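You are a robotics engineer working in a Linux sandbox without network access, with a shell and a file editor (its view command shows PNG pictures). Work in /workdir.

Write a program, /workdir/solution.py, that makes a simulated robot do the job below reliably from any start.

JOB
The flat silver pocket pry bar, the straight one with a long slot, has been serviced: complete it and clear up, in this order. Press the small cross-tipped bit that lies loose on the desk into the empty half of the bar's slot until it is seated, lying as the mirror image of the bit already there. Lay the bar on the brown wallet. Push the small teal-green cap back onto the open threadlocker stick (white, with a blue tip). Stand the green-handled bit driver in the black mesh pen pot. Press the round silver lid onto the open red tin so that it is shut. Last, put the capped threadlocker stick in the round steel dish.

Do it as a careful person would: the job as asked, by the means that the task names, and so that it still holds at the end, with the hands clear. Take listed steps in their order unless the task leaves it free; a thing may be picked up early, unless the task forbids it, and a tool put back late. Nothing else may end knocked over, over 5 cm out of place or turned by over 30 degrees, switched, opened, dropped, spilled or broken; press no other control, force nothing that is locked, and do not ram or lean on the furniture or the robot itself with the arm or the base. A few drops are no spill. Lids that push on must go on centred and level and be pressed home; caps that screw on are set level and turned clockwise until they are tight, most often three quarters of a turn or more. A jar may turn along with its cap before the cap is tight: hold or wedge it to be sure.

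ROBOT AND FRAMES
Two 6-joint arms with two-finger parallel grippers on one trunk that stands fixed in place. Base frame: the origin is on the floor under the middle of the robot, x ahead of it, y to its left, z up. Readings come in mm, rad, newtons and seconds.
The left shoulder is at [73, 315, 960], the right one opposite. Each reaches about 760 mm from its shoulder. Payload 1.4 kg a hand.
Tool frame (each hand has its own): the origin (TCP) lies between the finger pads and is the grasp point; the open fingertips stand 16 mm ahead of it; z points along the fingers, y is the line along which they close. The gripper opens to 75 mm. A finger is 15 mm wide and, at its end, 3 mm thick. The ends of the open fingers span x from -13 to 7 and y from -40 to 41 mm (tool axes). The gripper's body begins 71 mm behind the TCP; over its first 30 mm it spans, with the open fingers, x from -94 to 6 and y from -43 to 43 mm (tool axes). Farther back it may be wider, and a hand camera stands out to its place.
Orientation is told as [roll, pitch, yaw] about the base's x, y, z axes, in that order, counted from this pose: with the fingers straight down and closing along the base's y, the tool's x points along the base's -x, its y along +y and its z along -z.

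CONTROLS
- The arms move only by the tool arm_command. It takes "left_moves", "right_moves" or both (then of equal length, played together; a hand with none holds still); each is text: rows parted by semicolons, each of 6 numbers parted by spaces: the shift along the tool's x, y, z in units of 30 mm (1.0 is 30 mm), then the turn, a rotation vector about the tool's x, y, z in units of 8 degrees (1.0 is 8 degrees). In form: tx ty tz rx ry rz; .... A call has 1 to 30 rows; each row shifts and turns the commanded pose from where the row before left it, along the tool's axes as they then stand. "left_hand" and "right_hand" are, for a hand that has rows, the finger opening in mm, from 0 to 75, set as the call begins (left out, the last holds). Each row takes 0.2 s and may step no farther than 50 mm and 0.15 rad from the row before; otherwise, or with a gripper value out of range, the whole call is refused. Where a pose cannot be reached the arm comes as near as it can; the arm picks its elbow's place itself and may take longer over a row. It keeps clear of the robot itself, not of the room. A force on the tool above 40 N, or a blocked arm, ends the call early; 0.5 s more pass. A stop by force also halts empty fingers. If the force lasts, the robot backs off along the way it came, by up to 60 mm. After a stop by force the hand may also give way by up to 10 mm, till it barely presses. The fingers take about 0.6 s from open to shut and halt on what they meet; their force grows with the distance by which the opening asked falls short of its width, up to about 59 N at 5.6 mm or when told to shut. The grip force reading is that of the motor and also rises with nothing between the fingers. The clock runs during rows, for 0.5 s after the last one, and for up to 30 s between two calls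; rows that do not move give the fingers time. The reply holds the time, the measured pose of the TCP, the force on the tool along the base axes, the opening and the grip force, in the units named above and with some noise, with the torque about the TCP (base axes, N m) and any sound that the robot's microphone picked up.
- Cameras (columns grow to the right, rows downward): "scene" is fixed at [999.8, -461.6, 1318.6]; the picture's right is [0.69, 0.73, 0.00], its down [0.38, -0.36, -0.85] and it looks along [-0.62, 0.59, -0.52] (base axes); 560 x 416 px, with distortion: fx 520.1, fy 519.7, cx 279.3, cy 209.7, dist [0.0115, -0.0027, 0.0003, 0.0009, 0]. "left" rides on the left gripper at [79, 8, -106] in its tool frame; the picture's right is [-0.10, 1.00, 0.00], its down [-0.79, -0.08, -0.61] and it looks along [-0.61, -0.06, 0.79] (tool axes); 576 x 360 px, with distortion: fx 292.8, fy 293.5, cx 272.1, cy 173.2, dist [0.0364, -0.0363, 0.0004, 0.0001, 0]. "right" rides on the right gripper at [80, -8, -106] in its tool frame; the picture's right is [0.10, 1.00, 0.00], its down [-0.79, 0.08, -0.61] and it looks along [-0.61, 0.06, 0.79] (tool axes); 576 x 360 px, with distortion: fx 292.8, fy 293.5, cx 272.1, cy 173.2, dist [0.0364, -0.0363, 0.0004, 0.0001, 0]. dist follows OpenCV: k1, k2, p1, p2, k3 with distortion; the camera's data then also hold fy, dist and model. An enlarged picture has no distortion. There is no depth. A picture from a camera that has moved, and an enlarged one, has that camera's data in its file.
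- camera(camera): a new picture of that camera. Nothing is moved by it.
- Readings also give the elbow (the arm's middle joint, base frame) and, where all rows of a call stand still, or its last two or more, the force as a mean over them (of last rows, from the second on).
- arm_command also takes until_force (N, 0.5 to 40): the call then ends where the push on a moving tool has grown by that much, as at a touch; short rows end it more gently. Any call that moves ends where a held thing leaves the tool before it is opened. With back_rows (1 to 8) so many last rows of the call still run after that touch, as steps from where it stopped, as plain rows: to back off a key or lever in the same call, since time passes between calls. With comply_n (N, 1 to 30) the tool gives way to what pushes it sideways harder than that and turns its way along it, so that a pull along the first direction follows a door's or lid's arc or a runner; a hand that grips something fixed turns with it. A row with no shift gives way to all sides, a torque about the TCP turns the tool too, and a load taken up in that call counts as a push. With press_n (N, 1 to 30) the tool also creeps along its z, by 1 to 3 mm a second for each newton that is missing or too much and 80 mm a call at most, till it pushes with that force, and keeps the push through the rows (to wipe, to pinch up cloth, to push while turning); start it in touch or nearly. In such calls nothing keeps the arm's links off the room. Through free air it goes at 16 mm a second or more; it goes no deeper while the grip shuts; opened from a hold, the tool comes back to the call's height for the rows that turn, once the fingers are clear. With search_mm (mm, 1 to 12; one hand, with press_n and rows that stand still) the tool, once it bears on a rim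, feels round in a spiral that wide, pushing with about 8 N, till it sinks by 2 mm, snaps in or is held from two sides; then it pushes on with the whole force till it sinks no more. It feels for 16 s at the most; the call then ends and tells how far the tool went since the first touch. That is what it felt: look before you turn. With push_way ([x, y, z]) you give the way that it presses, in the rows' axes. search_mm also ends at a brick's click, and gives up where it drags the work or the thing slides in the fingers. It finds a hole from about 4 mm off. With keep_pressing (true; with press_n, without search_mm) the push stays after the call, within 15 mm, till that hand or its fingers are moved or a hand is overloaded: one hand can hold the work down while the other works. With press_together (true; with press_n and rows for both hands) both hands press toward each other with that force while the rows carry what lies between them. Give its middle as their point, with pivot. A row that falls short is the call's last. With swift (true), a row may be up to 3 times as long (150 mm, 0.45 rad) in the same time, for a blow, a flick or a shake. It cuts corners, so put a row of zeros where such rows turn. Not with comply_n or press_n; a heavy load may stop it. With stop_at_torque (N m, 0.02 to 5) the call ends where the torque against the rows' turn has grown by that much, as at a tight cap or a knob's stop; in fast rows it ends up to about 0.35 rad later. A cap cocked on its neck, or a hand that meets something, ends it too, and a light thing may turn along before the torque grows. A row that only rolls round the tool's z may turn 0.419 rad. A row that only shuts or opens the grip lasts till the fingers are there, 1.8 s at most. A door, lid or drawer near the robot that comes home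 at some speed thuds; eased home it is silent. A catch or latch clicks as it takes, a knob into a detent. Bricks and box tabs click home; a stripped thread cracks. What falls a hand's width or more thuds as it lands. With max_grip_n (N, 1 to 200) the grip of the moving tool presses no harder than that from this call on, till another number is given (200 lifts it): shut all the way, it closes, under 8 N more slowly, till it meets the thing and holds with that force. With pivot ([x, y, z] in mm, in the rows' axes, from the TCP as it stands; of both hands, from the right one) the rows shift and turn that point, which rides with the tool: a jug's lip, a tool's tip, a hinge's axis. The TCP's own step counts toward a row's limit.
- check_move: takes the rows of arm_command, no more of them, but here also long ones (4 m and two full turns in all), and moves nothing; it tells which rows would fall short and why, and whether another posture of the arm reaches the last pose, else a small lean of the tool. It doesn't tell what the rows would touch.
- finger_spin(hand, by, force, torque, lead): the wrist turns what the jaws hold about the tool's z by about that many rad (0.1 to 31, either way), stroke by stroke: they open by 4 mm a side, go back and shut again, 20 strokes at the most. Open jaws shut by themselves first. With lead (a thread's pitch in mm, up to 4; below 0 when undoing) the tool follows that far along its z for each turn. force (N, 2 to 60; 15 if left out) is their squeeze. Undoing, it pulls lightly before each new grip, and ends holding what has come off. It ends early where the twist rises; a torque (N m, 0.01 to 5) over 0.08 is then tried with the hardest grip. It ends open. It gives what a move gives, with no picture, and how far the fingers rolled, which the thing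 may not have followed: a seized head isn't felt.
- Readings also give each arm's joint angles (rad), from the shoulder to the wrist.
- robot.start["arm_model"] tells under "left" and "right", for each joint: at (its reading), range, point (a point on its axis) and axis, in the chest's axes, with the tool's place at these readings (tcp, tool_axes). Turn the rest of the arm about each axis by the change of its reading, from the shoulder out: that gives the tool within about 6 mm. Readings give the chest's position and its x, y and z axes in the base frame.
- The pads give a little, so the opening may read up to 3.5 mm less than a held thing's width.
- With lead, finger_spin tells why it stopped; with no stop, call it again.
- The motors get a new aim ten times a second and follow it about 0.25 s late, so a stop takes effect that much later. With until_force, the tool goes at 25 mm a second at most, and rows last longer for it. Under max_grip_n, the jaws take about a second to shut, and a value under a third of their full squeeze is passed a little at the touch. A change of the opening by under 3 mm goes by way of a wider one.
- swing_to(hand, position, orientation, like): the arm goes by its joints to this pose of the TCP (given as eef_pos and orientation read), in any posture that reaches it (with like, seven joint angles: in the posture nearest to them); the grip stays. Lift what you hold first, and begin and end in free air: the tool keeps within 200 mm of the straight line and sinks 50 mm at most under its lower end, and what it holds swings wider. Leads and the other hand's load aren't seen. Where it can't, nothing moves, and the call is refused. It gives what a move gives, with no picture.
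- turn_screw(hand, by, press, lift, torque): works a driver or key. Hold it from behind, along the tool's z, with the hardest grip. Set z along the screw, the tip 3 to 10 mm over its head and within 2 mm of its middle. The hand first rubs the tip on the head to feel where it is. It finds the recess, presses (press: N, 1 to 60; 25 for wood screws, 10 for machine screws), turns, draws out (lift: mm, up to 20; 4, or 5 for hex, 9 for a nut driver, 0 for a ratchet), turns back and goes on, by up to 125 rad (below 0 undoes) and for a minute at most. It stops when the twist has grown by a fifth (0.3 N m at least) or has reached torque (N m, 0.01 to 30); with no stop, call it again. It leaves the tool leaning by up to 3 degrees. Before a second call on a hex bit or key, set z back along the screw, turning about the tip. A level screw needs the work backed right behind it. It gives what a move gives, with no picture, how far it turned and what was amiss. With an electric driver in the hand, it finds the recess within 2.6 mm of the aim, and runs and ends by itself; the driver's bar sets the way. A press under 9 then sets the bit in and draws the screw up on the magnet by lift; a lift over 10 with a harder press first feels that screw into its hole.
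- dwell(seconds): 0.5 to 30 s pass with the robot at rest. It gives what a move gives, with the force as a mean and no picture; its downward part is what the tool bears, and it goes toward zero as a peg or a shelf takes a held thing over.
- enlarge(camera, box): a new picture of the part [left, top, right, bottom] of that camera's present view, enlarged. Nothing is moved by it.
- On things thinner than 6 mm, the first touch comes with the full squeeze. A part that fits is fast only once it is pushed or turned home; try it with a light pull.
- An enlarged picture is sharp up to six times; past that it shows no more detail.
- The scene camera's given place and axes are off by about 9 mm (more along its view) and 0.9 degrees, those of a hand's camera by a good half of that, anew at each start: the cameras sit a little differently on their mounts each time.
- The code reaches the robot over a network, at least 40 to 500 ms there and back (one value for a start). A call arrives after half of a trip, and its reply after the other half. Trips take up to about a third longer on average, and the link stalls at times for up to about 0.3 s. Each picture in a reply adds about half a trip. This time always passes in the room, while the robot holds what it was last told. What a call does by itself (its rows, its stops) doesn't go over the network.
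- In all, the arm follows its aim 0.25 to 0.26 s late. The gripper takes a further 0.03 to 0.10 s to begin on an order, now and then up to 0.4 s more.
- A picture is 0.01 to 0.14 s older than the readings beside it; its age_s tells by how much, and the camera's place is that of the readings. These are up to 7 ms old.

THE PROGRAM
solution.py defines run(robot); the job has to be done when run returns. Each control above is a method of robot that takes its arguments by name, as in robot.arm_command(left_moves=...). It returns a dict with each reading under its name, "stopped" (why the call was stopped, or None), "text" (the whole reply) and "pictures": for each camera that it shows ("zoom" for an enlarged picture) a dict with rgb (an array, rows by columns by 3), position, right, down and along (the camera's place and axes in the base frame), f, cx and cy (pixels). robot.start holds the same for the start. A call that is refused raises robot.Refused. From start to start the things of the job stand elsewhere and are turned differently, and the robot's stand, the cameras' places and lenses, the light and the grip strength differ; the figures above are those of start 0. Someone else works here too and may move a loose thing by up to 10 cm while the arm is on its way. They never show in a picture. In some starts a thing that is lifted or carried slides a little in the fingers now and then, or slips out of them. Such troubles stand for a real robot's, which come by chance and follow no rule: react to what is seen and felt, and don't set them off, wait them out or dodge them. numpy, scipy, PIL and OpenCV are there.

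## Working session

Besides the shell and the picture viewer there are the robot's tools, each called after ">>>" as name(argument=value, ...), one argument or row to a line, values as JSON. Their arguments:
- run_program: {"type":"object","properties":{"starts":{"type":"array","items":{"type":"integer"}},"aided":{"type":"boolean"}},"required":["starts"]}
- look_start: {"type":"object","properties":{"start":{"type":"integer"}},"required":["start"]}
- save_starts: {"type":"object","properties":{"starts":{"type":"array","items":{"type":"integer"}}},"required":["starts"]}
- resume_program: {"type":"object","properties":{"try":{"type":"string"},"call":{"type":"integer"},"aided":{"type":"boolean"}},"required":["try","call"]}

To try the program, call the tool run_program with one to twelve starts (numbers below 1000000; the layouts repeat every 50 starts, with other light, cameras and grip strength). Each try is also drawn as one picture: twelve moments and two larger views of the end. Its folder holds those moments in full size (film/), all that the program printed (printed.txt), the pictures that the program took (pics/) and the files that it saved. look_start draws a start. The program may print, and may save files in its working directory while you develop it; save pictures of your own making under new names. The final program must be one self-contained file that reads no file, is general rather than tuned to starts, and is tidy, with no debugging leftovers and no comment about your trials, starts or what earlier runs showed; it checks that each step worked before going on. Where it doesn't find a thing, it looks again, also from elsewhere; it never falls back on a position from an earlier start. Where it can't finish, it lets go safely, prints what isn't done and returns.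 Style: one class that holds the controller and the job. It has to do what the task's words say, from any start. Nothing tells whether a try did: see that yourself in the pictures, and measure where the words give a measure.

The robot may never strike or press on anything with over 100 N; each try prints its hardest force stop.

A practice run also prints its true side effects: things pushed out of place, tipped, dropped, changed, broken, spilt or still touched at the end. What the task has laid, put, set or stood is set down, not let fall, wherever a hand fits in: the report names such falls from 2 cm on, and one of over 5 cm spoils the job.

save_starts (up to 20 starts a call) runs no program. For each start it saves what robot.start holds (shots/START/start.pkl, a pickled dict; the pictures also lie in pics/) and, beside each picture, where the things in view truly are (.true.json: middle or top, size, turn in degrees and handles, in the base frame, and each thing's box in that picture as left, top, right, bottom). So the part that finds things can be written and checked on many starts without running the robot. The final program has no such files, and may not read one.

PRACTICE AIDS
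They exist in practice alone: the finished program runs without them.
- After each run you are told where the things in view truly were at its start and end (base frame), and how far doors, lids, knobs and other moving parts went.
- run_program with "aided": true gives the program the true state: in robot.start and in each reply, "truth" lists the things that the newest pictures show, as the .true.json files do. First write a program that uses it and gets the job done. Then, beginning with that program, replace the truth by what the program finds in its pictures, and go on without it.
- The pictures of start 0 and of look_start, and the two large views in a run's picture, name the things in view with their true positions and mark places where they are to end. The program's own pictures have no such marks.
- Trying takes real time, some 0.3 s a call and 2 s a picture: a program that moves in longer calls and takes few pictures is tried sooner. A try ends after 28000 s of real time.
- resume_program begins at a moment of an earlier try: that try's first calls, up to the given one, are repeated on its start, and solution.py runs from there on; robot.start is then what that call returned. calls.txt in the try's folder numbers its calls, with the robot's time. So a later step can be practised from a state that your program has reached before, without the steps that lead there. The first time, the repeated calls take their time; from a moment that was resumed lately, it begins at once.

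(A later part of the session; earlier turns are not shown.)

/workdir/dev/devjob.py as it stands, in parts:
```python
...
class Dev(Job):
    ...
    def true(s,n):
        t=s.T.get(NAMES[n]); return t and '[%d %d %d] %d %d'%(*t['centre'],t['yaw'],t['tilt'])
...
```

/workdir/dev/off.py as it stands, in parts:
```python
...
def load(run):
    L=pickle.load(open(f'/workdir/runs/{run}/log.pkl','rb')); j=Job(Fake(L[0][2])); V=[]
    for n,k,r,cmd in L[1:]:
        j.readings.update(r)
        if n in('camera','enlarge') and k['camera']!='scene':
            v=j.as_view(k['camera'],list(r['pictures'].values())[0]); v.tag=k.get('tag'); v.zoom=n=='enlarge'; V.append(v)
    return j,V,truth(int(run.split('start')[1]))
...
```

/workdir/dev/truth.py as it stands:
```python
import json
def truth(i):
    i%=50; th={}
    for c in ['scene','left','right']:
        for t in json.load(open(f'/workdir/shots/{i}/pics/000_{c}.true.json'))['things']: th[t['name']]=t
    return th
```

```bash
cd /workdir; cat dev/src/45_find.py dev/src/50_move.py dev/src/60_look.py
```

```text
    # ------------------------------------------------------------ searching

    def chart(self, views, cue, height):
        """One cue of all these views, laid out on the level plane at this height over the desk."""
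        total, weights = 0, 0.2
        for view in views:
            back = inverse(self.eye(view))
            plane = np.c_[back[:3, :2] * CELL, carry(back, np.r_[CORNER, DESK + height])[0]]
            warp = np.vstack([view.f * plane[:2] + np.outer(view.centre, plane[2]), plane[2]])

            def laid(image):
                return cv2.warpPerspective(image, warp, CELLS, flags=cv2.INTER_LINEAR | cv2.WARP_INVERSE_MAP)

            layer = edge_field(laid(view.tones[..., 1]), 1.5) if cue == "edge" else laid(view.cues[cue])
            depth = np.add.outer(np.float32(plane[2, 1] * np.arange(CELLS[1]) + plane[2, 2]),
                                 np.float32(plane[2, 0] * np.arange(CELLS[0])))
            weight = laid(view.free) * ramp(depth, 800, 350) * (depth > 0)
            total, weights = total + weight * np.array(cv2.split(layer)), weights + weight
        return (total / weights) ** (2 if cue == "busy" else 1)

    def sightings(self, name, views):
        """Poses at which a thing may rest on the desk, each with its score, the likeliest first."""
        marks = (MARKS | LATER_MARKS)[name]
        charts = [self.chart(views, cue, corners[0, 2]) for cue, corners in marks]
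        yaws = np.arange(0, *TURNS.get(name, [1])) * DEG
        scores = np.zeros((len(yaws), *CELLS[::-1]), np.float32)
        for score, yaw in zip(scores, yaws):
            for chart, (cue, corners) in zip(charts, marks):
                answer = sum(map(correlate, chart, cv2.split(stencil(cue, corners, yaw))))
                score += np.minimum(answer, 0.8) / len(charts)
        places = CORNER + CELL * np.stack(np.indices(CELLS[::-1])[::-1], -1)
        reach = np.minimum(*(norm(places - arm.points[0, :2]) for arm in self.arm.values()))
        best = scores.max(0) * (reach < 830)
        while best.max() > 0.2:
            cell = np.unravel_index(best.argmax(), best.shape)
            pose = frame([*places[cell], DESK], spin(yaws[scores[:, *cell].argmax()] * Z))
            if self.clearance(pose[None], np.zeros((1, 3)), [name, "desk"])[0] > 6:
                yield best[cell], pose
            best[norm(places - places[cell]) < SHAPES[name].half[0] + 8] = 0

    def calibrate(self, views):
        """Learn the arms' errors from how the coloured things shift from view to view."""
        marks = []
        for name in LANDMARKS:
            for view in views:
                score, pose = next(self.sightings(name, [view]), (0, None))
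                if score > 0.35 and self.outline(name, view, self.state, pose)[2] > 0.5:
                    point = MARKS[name][0][1][0] * Z
                    pixel = project(view, carry(inverse(self.eye(view)) @ pose, point))[0]
                    marks.append((score, name, view, pose, point, pixel))
        for _, name, view, pose, point, pixel in sorted(marks, key=lambda mark: -mark[0]):
            if name not in self.anchor:
                self.believe(name, pose, LOST)
            fit = self.pin(name, view, point, pixel, LANDMARKS[name])
            if fit.surprise < 14:
                self.accept(fit)
        self.anchor.clear()

    # ------------------------------------------------------------ moving

    def call(self, control, **arguments):
        reply = getattr(self.robot, control)(**arguments)
        self.readings.update(reply)
        self.snaps += any(word in str(reply.get("heard")) for word in ("snap", "click"))
        return reply

    def play(self, hand, path, **options):
        """Command these joint angles one after the other, in rows that are short enough."""
        arm, rows = self.arm[hand], []
        arm.parked = False
        for goal in path:
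            start = self.solve(hand, arm.aim)[0]
            way = change_from(arm.aim, self.forward(hand, goal))
            count = int(max(norm(way[:3]) / 42, norm(way[3:]) / 0.13)) + 1
            for pose in self.forward(hand, np.linspace(start, goal, count + 1)[1:]):
                step = change_from(np.eye(4), inverse(arm.aim) @ pose) / ROW_UNITS
                rows.append(" ".join(f"{value:.5f}" for value in step))
                arm.aim = pose
        for first in range(0, len(rows), 30):
            moves = {hand + "_moves": ";".join(rows[first:first + 30])}
            stopped = self.call("arm_command", **moves, **options)["stopped"]
            if stopped:
                arm.aim = self.read_pose(hand)
                raise Setback(f"the {hand} arm was stopped: {stopped}")

    def follow(self, hand, route, pace):
        """Go along a route of joint angles, easing in and out, and lead the joints' friction."""
        route = np.vstack([self.joints(hand), route])
        poses = self.forward(hand, route)
        legs = change_from(poses[:-1], poses[1:])
        way = np.r_[0, np.cumsum(np.maximum(norm(legs[:, :3]), 300 * norm(legs[:, 3:])) + 1e-6)]
        count = int(way[-1] / pace) + 3
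        marks = np.cumsum(np.minimum(np.minimum(np.arange(1, count + 1), np.arange(count, 0, -1)), 2.5))
        path = np.transpose([np.interp(marks / marks[-1] * way[-1], way, angles) for angles in route.T])
        lead, path = np.zeros(6), np.vstack([route[0], path])
        for row, step in zip(path[1:], np.diff(path, axis=0)):
            lead = np.clip(lead + 4 * step, -SLIDING, SLIDING)
            row += lead
        self.play(hand, [*path[1:], path[-1]])

    def slide(self, hand, pose, pace=12):
        """Move the tool in a straight line."""
        start = self.tool(hand)
        poses = nudged(start, np.linspace(0, 1, 7)[1:, None] * change_from(start, pose))
        self.follow(hand, self.joints_for(hand, poses)[0], pace)

    def travel(self, hand, pose):
        """Move the tool by its joints, lifted as far as needed to pass over everything."""
        start, goal = self.joints(hand), self.joints_for(hand, pose)[0]
        best = -np.inf, None
        for lift in np.arange(0, 41, 5) * DEG:
            ends = [np.r_[q[0], max(q[1] - lift, self.arm[hand].limits[1, 0] + 0.05), q[2:]]
                    for q in (start, goal)]
            route = np.vstack([np.linspace(start, ends[0], 5)[1:], np.linspace(*ends, 25)[1:],
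                               np.linspace(ends[1], goal, 5)[1:]])
            poses = self.tool(hand, route)
            gaps = self.clearance(poses, self.body(hand))
            away = np.minimum(*(norm(poses[:, :3, 3] - end[:3, 3]) for end in (self.tool(hand), pose)))
            spare = np.min(gaps - np.minimum(0.3 * away, 25))
            best = max(best, (min(spare, 0), route), key=lambda option: option[0])
            if spare >= 0:
                break
        self.follow(hand, best[1], 30 if self.held(hand) else 38)

    def correction(self, hand, pose, within):
        """The step of as few joints as possible toward a pose, and how far off the tool is.

        Joints stick and then jump, so each one that moves adds an error of its own.
        """
        joints = self.joints(hand)
        slopes = self.jacobian(hand, joints, carry(pose, FINGERTIP)[0]) / within[:, None]
        miss = slopes @ (self.joints_for(hand, pose)[0] - joints)
        best = np.inf, None
        for used in np.transpose(combinations(*[[False, True]] * 6))[1:]:
            step = np.zeros(6)
            step[used] = np.linalg.lstsq(slopes[:, used], miss, rcond=1e-3)[0]
            expected = np.sum((miss - slopes @ step) ** 2) + np.sum((slopes * JUMP * used) ** 2)
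            best = min(best, (expected, step), key=lambda option: option[0])
        return best[1], norm(miss)

    def settle(self, hand, pose, across, height=1.5):
        """Jog the joints until the fingertips are within these distances of a pose."""
        arm, within = self.arm[hand], np.r_[across, across, height, np.full(3, 1.5 * DEG)]
        if self.correction(hand, pose, within)[1] < 1:
            return False
        if norm(change_from(self.tool(hand), pose)[:3]) > 6:
            self.slide(hand, pose, 8)
        for _ in range(12):
            step, miss = self.correction(hand, pose, within)
            if miss < 1:
                break
            before, sense = self.joints(hand), np.sign(step)
            goal = before + step
            jog = goal + sense * arm.jog
            self.play(hand, [jog, goal + sense * SLIDING * np.clip(abs(step) / STICKING, 0, 1), goal, goal])
            short = (goal - self.joints(hand)) * sense
            arm.jog = np.clip(arm.jog + 0.5 * np.clip(short, -0.3 * DEG, 0.3 * DEG), SLIDING, 1.6 * STICKING)
        return True

    def sunk(self, hand, pose):
        """How far the fingertips are below those of a pose."""
        return (carry(pose, FINGERTIP) - carry(self.tool(hand), FINGERTIP))[0, 2]

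    def relax(self, hand):
        """Take the load off the arm: command it to where it is."""
        self.play(hand, np.linspace(self.solve(hand, self.arm[hand].aim)[0], self.joints(hand), 4)[1:])

    def descend(self, hand, pose, beyond):
        """Come straight down through a pose, by this much at most; whether something stopped it."""
        while (sunk := self.sunk(hand, pose)) < beyond - 1:
            goal = raised(pose, -min(sunk + 4, beyond + 1))
            step = self.correction(hand, goal, np.r_[1, 1, 0.5, np.full(3, 2 * DEG)])[0]
            goal, sense = self.joints(hand) + step, np.sign(step)
            self.play(hand, [goal - step / 2 + sense * STICKING, goal + sense * SLIDING, goal + sense * SLIDING])
            if self.sunk(hand, pose) < sunk + 0.7:
                return True
        return False

    def press(self, hand, pose, newtons):
        """Push straight down on what the hand touches, harder and harder; whether it snapped home."""
        snaps = self.snaps
        for force in np.arange(4, newtons + 1, 4):
            sunk = self.sunk(hand, pose)
            goal = self.joints_for(hand, raised(pose, -sunk - 1))[0]
            give = -self.jacobian(hand, goal, carry(pose, FINGERTIP)[0])[2] / STIFFNESS
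            start, goal = self.solve(hand, self.arm[hand].aim)[0], goal + give * force
            self.play(hand, [*np.linspace(start, goal, 3)[1:], goal])
            if self.snaps > snaps or self.sunk(hand, pose) > 6:
                break
        self.relax(hand)
        return self.snaps > snaps

    def grip(self, hand, width, **options):
        self.arm[hand].opening = width
        self.play(hand, [self.solve(hand, self.arm[hand].aim)[0]], **{hand + "_hand": float(width)}, **options)

    # ------------------------------------------------------------ planning

    def held(self, hand):
        return [name for name, holder in self.holder.items() if holder == hand]

    def body(self, hand):
        """Points on the hand and on what it holds."""
        return np.vstack([hand_points(self.width(hand))]
                         + [carry(self.in_parent(name), hull_points(SHAPES[name])) for name in self.held(hand)])

    def clearance(self, poses, points, ignore=()):
        """The least distance from points that ride with each pose to the desk and what rests there."""
        spots = carry(poses, points)
        gap = np.full(len(poses), 99.0) if "desk" in ignore else spots[..., 2].min(1) - DESK
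        for name in set(self.anchor) - set(self.holder) - set(ignore):
            form = SHAPES[name]
            local = carry(inverse(self.pose(name)), spots)
            outside = abs(local - form.middle) - form.half
            beside = norm(np.maximum(outside[..., :2], 0)) + np.minimum(outside[..., :2].max(-1), 0)
            if form.radius:
                beside = norm(local[..., :2]) - form.radius
            if name in WALLS:
                beside = np.maximum(beside, -beside - WALLS[name])
            distance = np.hypot(np.maximum(beside, 0), np.maximum(outside[..., 2], 0))
            gap = np.minimum(gap, (distance + np.minimum(np.maximum(beside, outside[..., 2]), 0)).min(1))
        return gap

    def rate(self, hand, poses, points, ignore=(), rise=30):
        """What it costs to come down to each pose: high near a limit or a thing, else about 0."""
        cost = np.full(len(poses), np.inf)
        room = self.solve(hand, poses @ inverse(self.tool(hand)) @ self.read_pose(hand))[1]
        near = np.flatnonzero(room > -0.15)
        if len(near):
            room = np.minimum(*(self.joints_for(hand, raised(poses[near], z), 1)[1] for z in (0, rise)))
            near, room = near[room > 0.01], room[room > 0.01]
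        if len(near):
            gap = np.minimum.reduce(
                [self.clearance(raised(poses[near], z), points, (*ignore, "desk")) for z in (0, rise / 2)]
                + [self.clearance(poses[near], HOUSING)])
            cost[near] = np.where(gap > 2, 0.06 / (room + 0.02) + 12 / np.maximum(gap, 2), np.inf)
        return cost

    # ------------------------------------------------------------ looking

    def picture(self, hand, name=None, margin=6.0):
        """A view from a hand's camera: all of it, or enlarged on a thing."""
        if name is None:
            return self.as_view(hand, self.call("camera", camera=hand)["pictures"][hand])
        lens = self.arm[hand].lens
        here = SimpleNamespace(hand=hand, joints=self.joints(hand), width=self.width(hand))
        seen, slopes = self.seen_pose(name, here, self.state)
        points = carry(seen, self.shape_of(name, here).focus)
        margin += 2 * np.sqrt(np.trace((slopes @ self.cover @ slopes.T)[:2, :2]))
        pixels = np.vstack([project(lens, points + [side, side, 0]) for side in (-margin, margin)])
        low, high = np.clip([pixels.min(0), pixels.max(0)], 0, lens.size)
        size = lens.size * np.clip(((high - low) / lens.size).max(), 1 / 6, 1)
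        low = np.clip((low + high - size) / 2, 0, lens.size - size)
        box = [round(value) for value in np.r_[low, low + size]]
        return self.as_view(hand, self.call("enlarge", camera=hand, box=box)["pictures"]["zoom"])

    @staticmethod
    def convincing(fit):
        return fit is not None and fit.score > 0.4 and fit.quality > 0.3 and fit.surprise < 30

    def track(self, name, view):
        """Fit a thing to a view, and take the result if it is convincing."""
        fit = self.match(name, view)
        if self.convincing(fit):
            self.accept(fit)
        return self.convincing(fit)

    def look(self, hand, name):
        """Measure a thing in an enlarged picture; it may have shifted since it was last seen."""
        view = self.picture(hand, name)
        fit, cover = self.match(name, view), self.cover.copy()
        if not self.convincing(fit) or fit.score < 0.6:
            self.doubt(name, 3 * SLID if name in self.holder else SHIFTED)
            second = self.match(name, view)
            if self.convincing(second) and not (self.convincing(fit) and fit.score > second.score - 0.06):
                fit = second
        self.cover = cover
        if self.convincing(fit):
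            self.accept(fit)
        elif name not in self.holder:
            self.forget(name)
            raise Setback(f"the {name} is not where it was")
        return self.convincing(fit)

    def lift(self, hand):
        """Raise a hand by its shoulder until it is above all that may stand on the desk."""
        route = self.joints(hand) - np.outer(np.arange(0, 0.5, 0.02), np.eye(6)[1])
        route = route[route[:, 1] > self.arm[hand].limits[1, 0]]
        low = np.sum(carry(self.tool(hand, route), self.body(hand))[..., 2].min(1) < HIGH)
        if low:
            self.follow(hand, route[:low + 1][-1:], 25)

    def park(self, hand):
        """Lift a hand and swing it out to its own side."""
        arm = self.arm[hand]
        if not arm.parked:
            swing = arm.at[0] + arm.axes[0, 2] * (0.6 * arm.side - heading(arm.tool[:3, 3] - arm.points[0]))
            self.lift(hand)
            self.travel(hand, self.tool(hand, np.r_[swing, arm.at[1] - 0.2, arm.at[2:]]))
            arm.parked = True

    def use(self, hand):
        self.park(HANDS[hand == "left"])

    def overlook(self, place, aside=0.0):
        """Bring the better placed camera to look down on a place; gives its hand."""
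        best = np.inf, None, None
        for hand, arm in self.arm.items():
            target = np.r_[place[:2], DESK]
            yaw, tilt, far = combinations(np.arange(-90, 91, 15) * DEG, np.arange(-20, 51, 5) * DEG, [1, 1.15, 1.3, 1.5])
            axes = pointing(heading(target - arm.points[0]) + yaw, tilt)[:, :3, :3]
            camera = target - 290 * far[:, None] * (axes @ [-0.37, 0, 0.93])
            poses = frame(camera - axes @ arm.mount[:3, 3], axes)
            cost = self.rate(hand, poses, self.body(hand), rise=0) + abs(yaw - aside) + 2 * abs(tilt) + 2 * far
            cost += norm(target - arm.points[0]) / 400 + 0.2 * arm.parked
            cost[carry(poses, self.body(hand))[..., 2].min(1) < HIGH] = np.inf
            best = min(best, (cost.min(), hand, poses[cost.argmin()]), key=lambda option: option[0])
        _, hand, pose = best
        if hand is None:
            raise Setback("a place on the desk is out of sight")
        self.use(hand)
        self.lift(hand)
        self.travel(hand, pose)
        return hand

    def survey(self, swing=0.0):
        """Pictures of the whole desk, from the hands that are empty."""
        views = []
        for hand in (hand for hand in HANDS if not self.held(hand)):
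            self.use(hand)
            self.lift(hand)
            for posture in SURVEY[hand]:
                self.follow(hand, [posture + swing * np.eye(6)[0]], 38)
                if self.width(hand) > 70:
                    self.track("fingers", self.picture(hand, "fingers"))
                if self.width(hand) > 1:
                    self.grip(hand, 0)
                views.append(self.picture(hand))
        return views

    def confirm(self, name, pose):
        """Check a sighting from close by, lying either way round."""
        self.believe(name, pose)
        view, best = self.picture(self.overlook(pose[:3, 3]), name), (0, None, None)
        for way in [pose] if SHAPES[name].radius else [pose, pose @ turned(Z, np.pi)]:
            self.believe(name, way)
            fit = self.match(name, view)
            if self.convincing(fit) and fit.score + fit.quality > best[0]:
                best = fit.score + fit.quality, way, fit
        if best[0]:
            self.anchor[name] = best[1]
            self.accept(best[2])
        else:
            del self.anchor[name]
        return best[0] > 0

    def outlooks(self, name):
        """Ever wider sets of views in which to search for a thing."""
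        if name in self.last_seen:
            yield [self.picture(self.overlook(self.last_seen[name], aside)) for aside in (-0.8, 0.8)]
        for swing in (0.0, 0.25, -0.25):
            yield self.survey(swing)

    def search(self, name, outlooks):
        for views in outlooks:
            if any(self.confirm(name, pose) for _, pose in islice(self.sightings(name, views), 3)):
                return True
        return False

    def need(self, *names):
        for name in names:
            if name not in self.anchor and not self.search(name, self.outlooks(name)):
                raise Setback(f"the {name} is nowhere to be seen")

    def find_all(self):
        """Survey the desk. The bar and the bit are checked from close by, which tells their ends."""
        for hand in HANDS:
            self.lift(hand)
        views = self.survey()
        self.calibrate(views)
        for name in MARKS:
            if name in ("bar", "bit"):
                self.search(name, [views])
            else:
                for _, pose in islice(self.sightings(name, views), 1):
                    self.believe(name, pose)
                    if not sum(self.track(name, view) for view in views):
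                        self.forget(name)
```

```bash
cd /workdir; cat dev/src/70_handle.py dev/src/80_job.py dev/devjob.py dev/build.py dev/ed.py
```

```text
    # ------------------------------------------------------------ handling

    @staticmethod
    def grasps(name):
        """Tool poses in a thing's frame by which it can be picked up, and their costs."""
        grip = GRIPS[name]
        yaws = np.arange(0, 360, 15) if SHAPES[name].radius else [180, 0]
        spot, yaw, tilt, lean = combinations(range(len(grip.spots)), yaws, grip.tilts, grip.leans)
        spot = np.array(grip.spots, float)[spot]
        poses = pointing(yaw * DEG, tilt * DEG, lean * DEG)
        poses[:, :3, 3] = spot[:, :3] - poses[:, :3, :3] @ (FINGERTIP - grip.depth * Z)
        tips = np.vstack([finger(side, grip.opening)[0][:4] for side in (-1, 1)])
        poses[:, 2, 3] += np.maximum(grip.floor - carry(poses, tips)[..., 2].min(1), 0)
        return poses, spot[:, 3] + (abs(tilt) + 3 * abs(lean)) / 40

    def plan(self, name):
        """The best hand and grasp with which to take a thing to its home."""
        grasps, costs = self.grasps(name)
        goals, goal_costs = self.goals(name)
        home, best = HOMES[name], (np.inf, None, None)
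        for hand in HANDS:
            cost = costs + self.rate(hand, self.pose(name) @ grasps, hand_points(GRIPS[name].opening), [name])
            for k in np.argsort(cost)[:150]:
                if cost[k] >= best[0]:
                    break
                total = cost[k] + np.min(goal_costs + self.rate_goals(hand, name, grasps[k], goals))
                best = min(best, (total, hand, grasps[k]), key=lambda option: option[0])
        if best[1] is None:
            raise Setback(f"no hand can take the {name} to the {home}")
        return best[1:]

    def rate_goals(self, hand, name, grasp, goals):
        home = HOMES[name]
        load = carry(inverse(grasp), hull_points(SHAPES[name]))
        poses = self.pose(home) @ goals @ grasp
        ignore = [name] if home in WALLS else [name, home]
        return self.rate(hand, poses, np.vstack([hand_points(GRIPS[name].opening), load]), ignore, GRIPS[name].rise)

    def goals(self, name):
        """Poses in the frame of its home at which a thing may be let go, and their costs."""
        turn = np.arange(0, 360, 10) * DEG
        if name == "bit":
            return SEAT[None], np.zeros(1)
        if name == "bar":
            return raised(turned(Z, turn), 18), 0.5 * np.sin(turn) ** 2
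        if name == "driver":
            end, turn, lean, way = combinations([1, -1], turn[::2], [0, 10 * DEG, 20 * DEG], turn[::6])
            upright = turned(Z, turn) @ turned(Y, end * np.pi / 2) @ frame([0, 0, -11.5])
            leaning = turned(Z, way) @ frame(np.outer(-58 * np.tan(lean), X)) @ turned(Y, lean) @ turned(Z, -way)
            return raised(leaning @ raised(upright, 61), 4), lean
        if name == "capped stick":
            turn, far, way = combinations(turn[::2], [0, 20, 38], turn[::4])
            places = np.c_[far * np.cos(way), far * np.sin(way), np.full(len(far), 1.5)]
            return frame(places) @ turned(Z, turn), far / 50
        return raised(turned(Z, turn), {"cap": 55.6, "lid": 46}[name]), np.zeros(len(turn))

    def align(self, hand, pose_of, names, across, height=1.5):
        """Look and correct in turn, until a look leaves nothing to correct."""
        self.settle(hand, pose_of(), 1.5 * across, height)
        for _ in range(3):
            for name in names:
                self.look(hand, name)
            if not self.settle(hand, pose_of(), across, height):
                break

    def feel_desk(self, hand):
        """Tell the filter that the fingertips touch the desk."""
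        self.visit(hand, self.joints(hand))
        tool, slopes = self.linearise(lambda states: self.tool(hand, None, states), self.state)
        tips = carry(tool, np.vstack([finger(side, self.width(hand))[0][:4] for side in (-1, 1)]))
        tip = tips[tips[:, 2].argmin()]
        fit = self.weigh(self.state, slopes, np.r_[Z, np.cross(tip - tool[:3, 3], Z)][None],
                         DESK - tip[2:], np.array([4.0]))
        if fit.surprise < 16:
            self.accept(fit)

    def pick(self, name):
        """Pick a thing up, with a grasp that suits its home."""
        def above(height):
            return raised(self.pose(name) @ grasp, height)

        (hand, grasp), grip = self.plan(name), GRIPS[name]
        top = max(SHAPES[name].top - carry(grasp, FINGERTIP)[0, 2], 0)
        self.use(hand)
        self.grip(hand, grip.opening)
        self.travel(hand, above(top + 40))
        self.look(hand, name)
        self.align(hand, lambda: above(top + 8), [name], 1.3, 3)
        if grip.floor:
            self.align(hand, lambda: above(0), [name], 1.3, 1.3)
        else:
            self.settle(hand, above(3), 1.0)
            if self.descend(hand, above(0), 8):
                self.feel_desk(hand)
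            self.relax(hand)
            self.look(hand, name)
        self.grip(hand, 0, max_grip_n=grip.force)
        self.take(name, hand)
        self.slide(hand, raised(self.tool(hand), 15), 6)
        if not self.holds(hand):
            raise Setback(f"the {name} was not caught")

    def take(self, name, hand):
        """From now on the thing rides with the tool, between whose fingers it has been centred."""
        pose = inverse(self.tool(hand)) @ self.pose(name)
        if not SHAPES[name].radius:
            side = np.sign(pose[1, 1])
            pose = nudged(pose, np.r_[0, 0, 0, np.cross(pose[:3, 1], side * Y)])
        middle = carry(pose, SHAPES[name].middle)[0]
        self.taken_at[name], self.holder[name] = self.pose(name), hand
        self.believe(name, nudged(pose, -middle[1] * np.eye(6)[1]), TAKEN)

    def holds(self, hand):
        """Whether the fingers stand as far apart as what they should hold is wide."""
        return any(-6 < self.width(hand) - GRIPS[name].width < 4 for name in self.held(hand))

    def bring(self, name):
        """Fetch a thing, carry it above its home and measure both; gives the hand and the goal."""
        self.need(name, HOMES[name])
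        if name not in self.holder:
            self.pick(name)
        hand, home = self.holder[name], HOMES[name]
        goals, costs = self.goals(name)
        costs = costs + self.rate_goals(hand, name, inverse(self.in_parent(name)), goals)
        if np.isinf(costs.min()):
            self.put_back(name)
            raise Setback(f"the {name} cannot be taken to the {home} as it is held")
        goal = goals[costs.argmin()]
        self.use(hand)
        self.travel(hand, self.tool_for(name, goal, GRIPS[name].rise))
        self.doubt(name, SLID)
        self.look(hand, name)
        self.look(hand, home)
        return hand, goal

    def tool_for(self, name, goal, height=0.0):
        """The tool's pose that holds a thing this high above its goal."""
        return raised(self.pose(HOMES[name]) @ goal @ inverse(self.in_parent(name)), height)

    def release(self, name, opening, rise):
        """Let go of a thing and take the fingers away from it."""
        hand, pose = self.holder[name], self.pose(name)
        self.relax(hand)
        del self.holder[name]
        self.believe(name, pose, TAKEN)
        self.grip(hand, opening)
        self.slide(hand, raised(self.tool(hand), rise), 8)

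    def set_down(self, name, pose, rise):
        """Lower a held thing until it is borne, with the tool about at this pose, and let go."""
        hand = self.holder[name]
        self.settle(hand, raised(pose, 5), 2, 2)
        self.descend(hand, pose, 8)
        self.release(name, GRIPS[name].opening, rise)

    def put_back(self, name):
        """Set a held thing down where it was taken from."""
        pose = self.taken_at[name] @ inverse(self.in_parent(name))
        self.travel(self.holder[name], raised(pose, 35))
        self.set_down(name, pose, SHAPES[name].top + 10)
        self.forget(name)

    def push_home(self, hand, name, spot, axes, newtons):
        """Press on a spot of a thing with the shut fingertips; whether it snapped home."""
        pose = frame(carry(self.pose(name), spot)[0] - axes @ FINGERTIP, axes)
        self.grip(hand, 0)
        self.travel(hand, raised(pose, 12))
        self.settle(hand, raised(pose, 4), 0.9)
        snaps = self.snaps
        self.descend(hand, pose, 8)
        self.press(hand, pose, newtons)
        self.slide(hand, raised(self.tool(hand), 30), 8)
        return self.snaps > snaps

    # ------------------------------------------------------------ the job

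    def seat_bit(self):
        hand, goal = self.bring("bit")
        self.align(hand, lambda: self.tool_for("bit", goal, 13), ["bit", "bar"], 1.2)
        self.align(hand, lambda: self.tool_for("bit", goal, 8.8), ["bit", "bar"], 0.7, 0.9)
        axes = self.tool(hand)[:3, :3]
        self.release("bit", 12, 20)
        self.believe("bit", self.pose("bar") @ raised(SEAT, 2), np.r_[1.5, 1.5, 1.5, 0.05, 0.05, 0.05])
        self.look(hand, "bit")
        if not self.push_home(hand, "bit", np.array([-6.0, 0, 6.4]), axes, 24):
            raise Setback("the bit did not snap in")
        self.forget("bit")

    def lay_bar(self):
        hand, goal = self.bring("bar")
        self.set_down("bar", self.tool_for("bar", goal), 40)
        self.look(hand, "bar")

    def cap_stick(self):
        hand, goal = self.bring("cap")
        self.align(hand, lambda: self.tool_for("cap", goal, 22), ["cap", "stick"], 1.2)
        self.align(hand, lambda: self.tool_for("cap", goal, 15.5), ["cap", "stick"], 0.7)
        pose, snaps = self.tool_for("cap", goal), self.snaps
        self.descend(hand, pose, 3)
        self.press(hand, pose, 28)
        self.release("cap", 38, 45)
        self.believe("capped stick", self.pose("stick"), SLID * [1, 5, 0.1, 0.2, 0.2, 0.2])
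        self.forget("cap")
        self.forget("stick")
        self.look(hand, "capped stick")

    def stand_driver(self):
        hand, goal = self.bring("driver")
        self.set_down("driver", self.tool_for("driver", goal), 50)
        self.forget("driver")

    def shut_tin(self):
        hand, goal = self.bring("lid")
        self.align(hand, lambda: self.tool_for("lid", goal, 18), ["lid", "tin"], 1.2)
        self.align(hand, lambda: self.tool_for("lid", goal, 11), ["lid", "tin"], 0.7)
        axes = self.tool(hand)[:3, :3]
        self.descend(hand, self.tool_for("lid", goal), 0)
        self.release("lid", 75, 25)
        self.believe("lid", self.pose("tin") @ raised(goal, 4), np.r_[1.5, 1.5, 3, 0.05, 0.05, 0.01])
        self.look(hand, "lid")
        self.push_home(hand, "lid", np.array([0, 0, 1.5]), axes, 32)
        self.doubt("lid", np.r_[1.5, 1.5, 3, 0.05, 0.05, 0.01])
        self.look(hand, "lid")

    def put_stick(self):
        hand, goal = self.bring("capped stick")
        self.set_down("capped stick", self.tool_for("capped stick", goal), 55)
        self.look(hand, "capped stick")

    def recover(self):
        """After a setback: notice what has slipped out, and get the hands out of the way."""
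        for hand in HANDS:
            if not self.holds(hand):
                for name in self.held(hand):
                    self.forget(name)
            if not self.arm[hand].parked:
                self.lift(hand)

    def attempt(self, step):
        for _ in range(4):
            try:
                step()
                return True
            except Setback as setback:
                print(setback)
                self.recover()
        return False

    def work(self):
        steps = {"press the bit into the bar": self.seat_bit, "lay the bar on the wallet": self.lay_bar,
                 "cap the stick": self.cap_stick, "stand the driver in the pot": self.stand_driver,
                 "shut the tin": self.shut_tin, "put the stick in the dish": self.put_stick}
        self.find_all()
        for words, step in list(steps.items()):
            if not self.attempt(step):
                break
            del steps[words]
        for name in list(self.holder):
            self.put_back(name)
        for hand in HANDS:
            self.park(hand)
        print("Not done: " + "; ".join(steps) if steps else "All done.")


def run(robot):
    Job(robot).work()
"""dev subclass: logging"""
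import sys; sys.path.insert(0,'/workdir/dev')
import importlib.util, pickle, traceback, time, os, shutil
import numpy as np, cv2
import glob
src=''.join(open(f).read() for f in sorted(glob.glob('/workdir/dev/src/*.py')))
open('job_used.py','w').write(src)
spec=importlib.util.spec_from_file_location('job',os.path.abspath('job_used.py')); job=importlib.util.module_from_spec(spec); sys.modules['job']=job; spec.loader.exec_module(job)
from job import *
np.set_printoptions(precision=2,suppress=True,linewidth=200)
NAMES={'bar':'pocket pry bar','bit':'cross bit','wallet':'wallet','cap':'threadlocker cap','stick':'threadlocker stick','driver':'magnetic bit handle','pot':'pen pot','tin':'lever-lid tin','lid':'tin lid','dish':'steel parts dish'}
class Dev(Job):
    def __init__(s,robot):
        s.log=[('start',{},dict(robot.start),None)]; s.out=open('out.txt','w',buffering=1); s.T={t['name']:t for t in robot.start.get('truth',[])}; s.n=0; s.last_view=None
        super().__init__(robot)
    def say(s,*a): print('%3d %5.0f'%(len(s.log)-1,s.readings['clock']),*a,file=s.out)
    def call(s,control,**k):
        r=super().call(control,**k)
        for t in r.get('truth',[]): s.T[t['name']]=t
        s.log.append((control,k,r,{h:s.arm[h].aim.copy() for h in HANDS}))
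        if r.get('stopped'): s.say('STOP',r['text'][:300])
        if r.get('heard'): s.say('SOUND',r['heard'])
        return r
    def true(s,n):
        t=s.T.get(NAMES[n]); return t and '[%d %d %d] %d %d'%(*t['centre'],t['yaw'],t['tilt'])
    def true_pose(s,n):
        t=s.T[NAMES[n]]; return frame([*t['centre'][:2],t['foot_top_z'][0]],spin(Z*(t['yaw']+(180 if n=='bit' else 0))*DEG))
    def match(s,name,view,*a,**k):
        f=super().match(name,view,*a,**k)
        if s.quiet and view.f<330: return f
        if f is None: s.say('match',name,'not in view'); return f
        msg='%s sc%.2f q%.2f sh%.2f su%.0f'%(name,f.score,f.quality,f.share,f.surprise)
        e=''
        if name!='fingers':
            P=s.pose(name,f.state,view); c=carry(P,SHAPES[name].middle if name!='bar' else np.array([0,0,3.5]))[0]
            if name=='lid': c=carry(P,np.array([0,0,3.5]))[0]
            e='est %s %.0f %.0f true %s'%(c.round(1),heading(P[:3,0])/DEG,np.arccos(min(1,P[2,2]))/DEG,s.true(name))
        s.say('match',view.hand[0],'f%.0f'%view.f,msg,e)
        if not hasattr(view,'im'):
            view.im=(255*(view.rgb[:,:,::-1]/255)**.7).astype(np.uint8); view.k=len(s.log)-1; view.rows=0
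        p,d,_=s.outline(name,view,f.state)
        if len(p):
            for a in project(view,carry(inverse(s.eye(view,f.state))@s.pose(name,f.state,view),p)): cv2.circle(view.im,(int(a[0]*16),int(a[1]*16)),10,(0,255,0) if view.rows%2==0 else (255,0,255),-1,cv2.LINE_AA,4)
        view.rows+=1; cv2.putText(view.im,msg,(3,14+14*view.rows),0,0.42,(0,255,255),1); os.makedirs('ov',exist_ok=True); cv2.imwrite('ov/%03d.jpg'%view.k,view.im)
        return f
    def settle(s,hand,pose,*a,**k):
        n=len(s.log); e0=change_from(s.tool(hand),pose); r=super().settle(hand,pose,*a,**k); e=change_from(s.tool(hand),pose)
        if r: s.say('settle',len(s.log)-n,'from',e0[:3].round(1),'to',e[:3].round(1),(e[3:]/DEG).round(1))
        return r
    def play(s,hand,path,**k):
        super().play(hand,path,**k)
        if s.ref is not None: s.say('   ',(carry(s.tool(hand),FINGERTIP)-carry(s.ref,FINGERTIP))[0].round(1),'F',s.readings[hand+'_wrist_force'],*[(n,s.true(n)) for n in s.watch])
    ref=None; watch=[]
    def descend(s,hand,pose,*a):
        s.ref=pose; r=super().descend(hand,pose,*a); s.ref=None; s.say('descend',r); return r
    def press(s,hand,pose,*a):
        s.ref=pose; r=super().press(hand,pose,*a); s.ref=None; s.say('press',r); return r
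    def plan(s,name):
        t=time.time(); h,g=super().plan(name); s.say('PLAN',name,h,'tilt %.0f'%(np.arccos(-g[2,2])/DEG),g[:3,3].round(),'%.1fs'%(time.time()-t)); return h,g
    def take(s,name,hand):
        s.say('TAKE',name,'width',s.width(hand),(inverse(s.tool(hand))@s.pose(name))[:3,3].round(1)); super().take(name,hand)
    def release(s,name,*a):
        h=s.holder[name]; s.say('RELEASE',name,(inverse(s.pose(HOMES[name]))@s.pose(name))[:3,3].round(1) if HOMES[name] in s.anchor else ''); super().release(name,*a)
    def recover(s):
        s.say('SETBACK',repr(sys.exc_info()[1])); super().recover()
    def attempt(s,step):
        s.say('STEP',step.__name__); r=super().attempt(step); s.save(); return r
    def find_all(s):
        s.quiet=True; super().find_all(); s.quiet=False; s.say('found',list(s.anchor))
    quiet=False
    def save(s):
        pickle.dump(s.log,open('log.pkl','wb'))
        pickle.dump({k:getattr(s,k) for k in('state','cover','anchor','holder')},open('state.pkl','wb'))
def runner(fn,cls=Dev):
    def run(robot):
        d=cls(robot)
        try: fn(d)
        except Exception as e:
            d.say(traceback.format_exc()); print('FAILED',repr(e)[:150])
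        finally: d.save()
    return run
NAMES['capped stick']='threadlocker stick'
import glob
src=''.join(open(f).read() for f in sorted(glob.glob('/workdir/dev/src/*.py')))
open('/workdir/dev/job.py','w').write(src)
def sub(p,*pairs):
    p='/workdir/dev/src/'+p if '/' not in p else p
    s=open(p).read()
    for a,b in pairs:
        assert a in s,(p,a); s=s.replace(a,b)
    open(p,'w').write(s)
def cut(p,a,b,new):
    p='/workdir/dev/src/'+p if '/' not in p else p
    s=open(p).read(); i=s.index(a); k=s.index(b,i) if b else len(s); open(p,'w').write(s[:i]+new+s[k:])
```

View /workdir/start0/pics/000_scene.png

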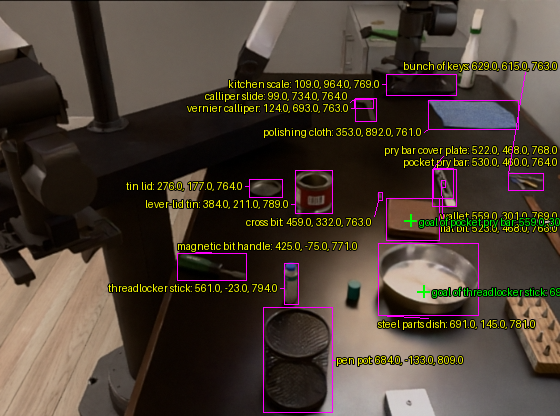

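```bash
cd /workdir; ls shots/0 shots/0/pics; python - <<'E'
import json,glob,numpy as np
N={'bar':'pocket pry bar','bit':'cross bit','wallet':'wallet','cap':'threadlocker cap','stick':'threadlocker stick','driver':'magnetic bit handle','pot':'pen pot','tin':'lever-lid tin','lid':'tin lid','dish':'steel parts dish'}
print(list(N))
for s in range(40):
    T={}
    for f in glob.glob(f'shots/{s}/pics/*.true.json'):
        j=json.load(open(f)); 
        j=j if isinstance(j,list) else j.get('things',j)
        for t in j: T[t['name']]=t
    row=[]
    for k,n in N.items():
        t=T.get(n)
        if not t: row.append('-'); continue
        c=t.get('centre') or t.get('middle') or t.get('top')
        row.append('%d,%d'%tuple(c[:2])+('/%d'%t['yaw'] if k in('bar','driver') else ''))
    print(s,' '.join(row))
E
cat dev/t8.py
```

```text
shots/0:
pics
start.pkl

shots/0/pics:
000_left.json
000_left.png
000_left.true.json
000_right.json
000_right.png
000_right.true.json
000_scene.json
000_scene.png
000_scene.true.json
['bar', 'bit', 'wallet', 'cap', 'stick', 'driver', 'pot', 'tin', 'lid', 'dish']
0 530,460/-47 459,332 559,301 - 561,-23 425,-75/25 684,-133 384,211 276,177 691,145
1 475,263/-47 404,136 540,106 567,-140 498,-127 530,-249/123 764,-274 437,3 346,106 761,-1
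2 618,250/-92 477,210 487,106 397,-100 393,24 232,65/-80 339,-214 352,125 320,230 609,-93
3 482,340/-47 411,213 536,168 573,-63 562,-121 466,-68/-24 718,-148 357,12 346,177 664,42
4 541,400/-47 470,272 564,233 632,-4 571,12 423,-30/-159 751,-151 468,83 - 705,110
5 412,341/-47 341,214 491,156 503,-62 431,-137 370,-69/139 606,-231 309,84 276,177 591,24
6 601,300/-92 461,260 524,115 - 402,-15 258,53/-68 441,-260 378,83 370,280 543,-81
7 616,200/-92 476,160 531,51 396,-150 410,-95 291,-55/-21 457,-246 304,75 370,180 632,-136
8 494,282/-47 423,154 535,121 585,-122 429,7 516,-202/71 786,-260 325,-13 346,106 721,40
9 460,248/-47 390,121 610,153 552,-155 470,-36 434,-178/160 602,-230 380,-25 311,71 711,-25
10 424,353/-47 352,225 451,185 515,-51 479,18 366,-61/110 698,-117 392,61 276,177 633,69
11 453,383/-47 383,255 618,293 545,-21 540,-114 338,-49/136 578,-220 401,28 240,141 670,42
12 514,373/-47 443,245 670,312 606,-30 520,-7 458,-91/59 738,-210 484,93 311,141 670,57
13 557,416/-47 486,289 579,231 649,13 612,-27 501,7/59 673,-215 435,107 311,141 760,100
14 486,345/-47 416,218 565,199 578,-58 389,-8 494,-40/-163 665,-252 401,97 276,106 639,47
15 460,319/-47 389,191 525,161 552,-85 571,-129 432,-119/177 677,-250 363,9 311,141 706,93
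16 502,361/-47 431,233 671,302 594,-42 452,-39 495,-137/-116 585,-197 480,49 - 699,59
17 484,342/-47 413,215 642,274 576,-61 501,6 531,-148/-17 699,-177 373,1 276,106 676,55
18 409,338/-47 338,211 474,181 501,-65 459,-107 382,-93/139 694,-210 353,74 276,177 614,105
19 475,263/-47 404,136 564,122 567,-140 466,-158 396,-59/-106 646,-206 284,24 346,106 732,23
20 499,286/-47 427,158 619,159 590,-117 395,-118 459,-78/-66 665,-316 448,71 346,106 704,11
21 483,342/-47 412,214 523,173 574,-62 400,9 441,-155/158 654,-199 402,103 276,106 687,84
22 577,200/-92 436,160 548,35 356,-150 385,-100 262,-79/-87 408,-259 258,94 370,180 602,-157
23 458,387/-47 387,260 465,220 550,-16 460,49 533,-103/-135 607,-154 356,93 - 668,105
24 518,376/-47 447,249 583,219 610,-27 490,95 519,-190/7 649,-226 427,41 311,141 723,98
25 527,385/-47 456,258 541,207 619,-18 512,11 447,-73/-123 554,-121 386,51 - 735,61
26 459,247/-47 388,120 524,90 551,-156 535,-92 434,-160/135 643,-386 418,-15 311,71 715,-47
27 535,322/-47 463,194 550,129 626,-81 461,-124 530,-157/75 650,-204 414,4 311,71 750,1
28 465,324/-47 395,197 530,167 557,-79 515,22 471,-103/-53 617,-249 400,8 311,141 614,62
29 470,257/-47 399,130 532,90 561,-146 529,-178 482,-136/-156 634,-273 412,-44 346,106 683,16
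30 498,286/-47 427,158 563,129 590,-117 542,-48 461,-124/58 680,-325 373,-28 346,106 725,13
31 431,289/-47 359,161 524,120 522,-115 538,-151 469,-214/122 575,-276 355,27 276,106 639,-21
32 506,293/-47 434,165 583,175 597,-110 396,-31 446,-137/105 629,-304 505,4 346,106 731,-51
33 428,357/-47 357,230 450,186 520,-46 462,-34 429,-128/-72 677,-106 362,-16 276,177 599,74
34 595,383/-47 523,255 612,218 686,-21 598,-70 525,-71/-38 715,-173 508,78 346,106 742,120
35 469,257/-47 397,129 563,106 560,-147 488,-151 453,-182/-45 611,-228 501,-22 346,106 700,-11
36 524,383/-47 453,255 624,252 615,-21 496,-102 392,-106/-54 642,-191 430,59 - 680,87
37 554,412/-47 482,284 573,248 645,8 571,-33 448,8/-15 717,-144 515,83 311,141 692,102
38 552,339/-47 480,211 657,220 643,-64 628,-107 490,-124/59 700,-194 455,22 346,106 692,35
39 485,351/-47 414,223 531,190 576,-53 554,-108 471,-168/106 654,-172 453,44 346,106 718,32
from off import *
import time
from v4 import prep
j,V,T=prep('013_start1'); j.readings.update(pickle.load(open('/workdir/runs/013_start1/log.pkl','rb'))[0][2])
NAMES['capped stick']=NAMES['stick']
for s in map(int,sys.argv[1:]) if sys.argv[1:] else range(40):
    T=truth(s); out=[]; j.anchor={}
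    for n in NAMES:
        if NAMES[n] in T and n!='capped stick': j.believe(n,true_pose(T,n))
    t=time.time()
    for n in GRIPS:
        if n=='capped stick': j.believe(n,j.pose('stick')); j.forget('stick')
        if n not in j.anchor: continue
        try:
            h,g=j.plan(n); z=g[:3,2]; out.append('%s:%s %.0f'%(n[:3],h[0],np.arccos(-z[2])/DEG))
        except Setback as e: out.append(n[:3]+':NONE')
        j.forget(n)
    print(s,*out,'%.1fs'%(time.time()-t),flush=True)
```

```bash
cd /workdir; awk '/STEP cap_stick/,/STEP stand_driver/' runs/014_start5/out.txt | cut -c1-150; awk '/STEP cap_stick/,/STEP stand_driver/' runs/014_start3/out.txt | cut -c1-150 | tail -16
```

```text
100   149 STEP cap_stick
100   149 PLAN cap right tilt nan [ 0. -1. 22.] 1.0s
105   161 match r f1300 cap sc0.64 q0.88 sh1.00 su13 est [496.4 -55.1 772. ] 1 0 true [503 -62 772] -45 0
107   165 settle 2 from [  3.8   3.8 -39. ] to [-0.4  1.6 -0.6] [-0.3  0.  -0.2]
108   165 match r f1319 cap sc0.67 q0.85 sh1.00 su4 est [496.5 -55.3 772. ] 2 0 true [503 -62 772] -45 0
113   174 settle 5 from [  0.6   1.1 -27. ] to [ 0.2  0.8 -0.8] [ 0.3 -0.1 -0.2]
114   174 match r f1158 cap sc0.76 q0.92 sh1.00 su2 est [496.5 -55.3 772. ] 2 0 true [503 -62 772] -45 0
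115   176 settle 1 from [-0.   1.1 -1.2] to [-0.1  1.  -0.1] [-0.1 -0.1  0. ]
116   176 match r f1170 cap sc0.77 q0.92 sh1.00 su3 est [496.6 -55.3 772. ] 2 0 true [503 -62 772] -45 0
117   177 TAKE cap width 19.4 [ 1.9  0.4 22. ]
120   182 match r f1003 cap sc0.75 q0.71 sh0.63 su3 est [ 426.4 -130.2  865.8] 9 4 true [433 -137 865] -38 0
121   182 match r f1070 stick sc0.79 q0.86 sh0.75 su2 est [ 425.5 -131.1  794. ] -1 0 true [431 -137 794] -91 0
122   184 settle 1 from [ -1.2  -1.7 -16.5] to [-0.8  0.1  0.9] [0.4 0.  0.1]
123   184 match r f1127 cap sc0.73 q0.80 sh0.63 su1 est [ 426.5 -130.6  849.2] 9 1 true [433 -138 848] -38 4
124   184 match r f1098 stick sc0.80 q0.84 sh0.57 su2 est [ 425.4 -131.1  794. ] -1 0 true [431 -137 794] -91 0
125   186 settle 1 from [-1.1  0.4  0.6] to [0.7 0.3 0.2] [ 0.1 -0.3  0.2]
126   186 match r f1132 cap sc0.75 q0.81 sh0.63 su0 est [ 424.9 -130.7  849.7] 9 0 true [431 -138 849] -38 4
127   186 match r f1158 stick sc0.82 q0.85 sh0.52 su1 est [ 425.4 -131.1  794. ] -1 0 true [431 -137 794] -91 0
132   194 settle 5 from [ 0.7  0.2 -6.4] to [ 0.6 -0.6  0.8] [ 0.2 -0.   0.1]
133   194 match r f1142 cap sc0.77 q0.79 sh0.63 su0 est [ 424.9 -130.1  842.6] 9 0 true [431 -138 841] -38 4
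134   194 match r f1089 stick sc0.79 q0.89 sh0.41 su3 est [ 425.3 -131.   794. ] -1 0 true [431 -137 794] -91 0
135   197     [ 0.4 -0.1 11. ] F [2.1, -0.1, 1.0]
136   198     [-0.  -0.4  6.7] F [-0.3, 0.2, 1.7]
137   199     [ 0.3 -0.3  2.4] F [-0.7, -0.7, 1.6]
138   200     [ 1.6 -0.1  1.6] F [3.1, 1.1, 2.9]
139   202     [1.5 1.  1.5] F [2.8, 1.0, 3.6]
139   202 descend True
140   203     [ 0.8 -1.1  1.1] F [-3.6, -0.8, 3.6]
141   204 SOUND snap
141   204     [ 1.4 -1.9 -0.8] F [1.4, -0.5, 7.2]
142   206     [ 1.5 -1.7  0.9] F [-2.6, -0.7, 1.9]
142   206 press True
142   206 RELEASE cap [ 1.6 -1.7 56.5]
146   210 match r f1007 capped stick sc0.82 q0.73 sh0.86 su2 est [ 425.5 -131.   799.8] -1 0 true [432 -137 794] -91 0
146   210 STEP stand_driver
175   309 match r f716 stick sc0.81 q0.80 sh0.76 su1 est [ 561.1 -119.5  794. ] 5 0 true [562 -121 794] -33 0
176   312     [-0.3  0.4 12.8] F [-0.1, 0.0, -0.3]
177   314     [-2.  -0.8  7.1] F [-0.4, -0.3, -0.1]
178   315     [2.9 1.1 5. ] F [-0.7, -0.7, 0.4]
179   317     [-0.1  0.2  0.1] F [4.7, 1.8, 1.4]
180   319     [2.2 1.2 0.4] F [0.9, 0.9, 1.8]
180   319 descend True
181   320     [-0.8 -0.6 -0.9] F [-4.3, -1.3, 3.9]
182   322     [-1.  -0.6 -1.9] F [-1.3, -0.8, 8.4]
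183   324 SOUND snap
183   324     [-1.8 -0.6 -4.1] F [-5.7, -2.7, 11.6]
184   325     [ 0.2  0.3 -1.4] F [-5.5, -1.4, -0.3]
184   325 press True
184   325 RELEASE cap [ 0.2  0.3 54.2]
188   331 match r f763 capped stick sc0.85 q0.88 sh0.81 su1 est [ 561.6 -119.5  799.8] 5 0 true [564 -120 794] -33 0
188   331 STEP stand_driver
```

```bash
cd /workdir; head -5 runs/014_start5/calls.txt | cut -c1-200; sed -n '145,149p' runs/014_start5/calls.txt | cut -c1-150; cat dev/off.py dev/v4.py | head -70; python - <<'E'
import pickle
L=pickle.load(open('/workdir/runs/014_start5/log.pkl','rb'))
p=L[0][2]['pictures']['scene']; print({k:(v if k!='rgb' else v.shape) for k,v in p.items()})
print(L[146][0],L[146][1])
E
```

```text
1 1.6 s arm_command
2 3.3 s arm_command
3 5.8 s arm_command
4 8.3 s arm_command
5 8.5 s enlarge
145 210.4 s arm_command
146 210.5 s enlarge
147 216.3 s arm_command
148 218.6 s arm_command
149 218.8 s enlarge
"""offline helpers"""
import sys; sys.path.insert(0,'/workdir/dev')
import build, pickle, numpy as np, cv2
import job; from job import *
from truth import truth
np.set_printoptions(precision=2,suppress=True,linewidth=200)
NAMES={'bar':'pocket pry bar','bit':'cross bit','wallet':'wallet','cap':'threadlocker cap','stick':'threadlocker stick','driver':'magnetic bit handle','pot':'pen pot','tin':'lever-lid tin','lid':'tin lid','dish':'steel parts dish'}
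class Fake:
    def __init__(s,start): s.start=start
def true_pose(T,n):
    t=T[NAMES[n]]; return frame([*t['centre'][:2],DESK],spin(Z*(t['yaw']+(180 if n=='bit' else 0))*DEG))
def load(run):
    L=pickle.load(open(f'/workdir/runs/{run}/log.pkl','rb')); j=Job(Fake(L[0][2])); V=[]
    for n,k,r,cmd in L[1:]:
        j.readings.update(r)
        if n in('camera','enlarge') and k['camera']!='scene':
            v=j.as_view(k['camera'],list(r['pictures'].values())[0]); v.tag=k.get('tag'); v.zoom=n=='enlarge'; V.append(v)
    return j,V,truth(int(run.split('start')[1]))
def draw(j,v,names,state=None,im=None,col=(0,255,0),up=1):
    state=j.state if state is None else state
    if im is None: im=cv2.resize(v.rgb[:,:,::-1].copy(),None,fx=up,fy=up,interpolation=cv2.INTER_CUBIC)
    for n in names:
        p,d,s=j.outline(n,v,state)
        if len(p):
            u=project(v,carry(inverse(j.eye(v,state))@j.pose(n,state,v),p))
            for a in (u+0.5)*up-0.5: cv2.circle(im,(int(a[0]*16),int(a[1]*16)),10,col,-1,cv2.LINE_AA,4)
    return im
def tile(ims,cols,path='/workdir/view/m.png',sc=1):
    H=max(i.shape[0] for i in ims);W=max(i.shape[1] for i in ims); o=np.zeros((H*-(-len(ims)//cols),W*cols,3),np.uint8)
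    for k,i in enumerate(ims): o[k//cols*H:k//cols*H+i.shape[0],k%cols*W:k%cols*W+i.shape[1]]=i
    cv2.imwrite(path,cv2.resize(o,None,fx=sc,fy=sc,interpolation=cv2.INTER_AREA))
def label(im,t): cv2.putText(im,t,(3,14),0,0.45,(0,255,255),1); return im
from off import *
import time
RUNS=['013_start%d'%s for s in (1,8,10,12,13,14,17,19,25,30,34,36)]+['012_start3','012_start5']
def prep(run):
    L=pickle.load(open(f'/workdir/runs/{run}/log.pkl','rb')); j=Job(Fake(L[0][2])); V=[]; T=truth(int(run.split('start')[1]))
    for n,k,r,c in L[1:27]:
        for t in r.get('truth',[]): T[t['name']]=t
        j.readings.update(r)
        for h in HANDS:
            if h+'_hand' in k: j.arm[h].opening=k[h+'_hand']
        if n in('camera','enlarge') and k['camera']!='scene' and len(V)<8:
            v=j.as_view(k['camera'],list(r['pictures'].values())[0])
            if n=='enlarge': j.track('fingers',v)
            else: V.append(v)
    return j,V,T
if __name__=='__main__':
  for run in [RUNS[int(a)] for a in sys.argv[1:]] or RUNS:
    j,V,T=prep(run); t=time.time()
    acc=[]; A=j.accept; j.accept=lambda f:(acc.append(1),A(f)); P=j.pin; su=[]
    def pin(*a): f=P(*a); su.append(a[0][0]+a[1].hand[0]+'%.0f'%f.surprise); return f
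    j.pin=pin
    j.calibrate(V); t1=time.time()-t; o=''
    for n in MARKS:
        S=j.sightings(n,V,3); e=[norm(p[:2,3]-T[NAMES[n]]['centre'][:2]) for s,p in S]; k=int(np.argmin(e))
        o+=' %s%s %.0f/%.0f'%('' if k==0 and e[0]<35 else '***%d '%k,n[:3],100*S[k][0],100*S[k==0][0])
        if n in TURNS: o+='(%.0f)'%((heading(S[k][1][:3,0])/DEG-T[NAMES[n]]['yaw']+TURNS[n][0]/2)%TURNS[n][0]-TURNS[n][0]/2)
    print(run[4:],'%.0f %.0fs'%(t1,time.time()-t),len(acc),[s for s in su if int(s[2:])>13],o,flush=True)
{'position': array([1216.6,  -28.9, 1130.2]), 'right': array([0.0524, 0.9986, 0.    ]), 'down': array([ 0.2761, -0.0145, -0.961 ]), 'along': array([-0.9597,  0.0504, -0.2765]), 'f': 558.2, 'cx': 279.3, 'cy': 209.7, 'fy': 557.8, 'dist': array([ 0.0115, -0.0027,  0.0003,  0.0009,  0.    ]), 'model': 'radial', 'age_s': 0.064, 'rgb': (416, 560, 3)}
enlarge {'camera': 'right', 'box': [183, 41, 351, 146]}
```

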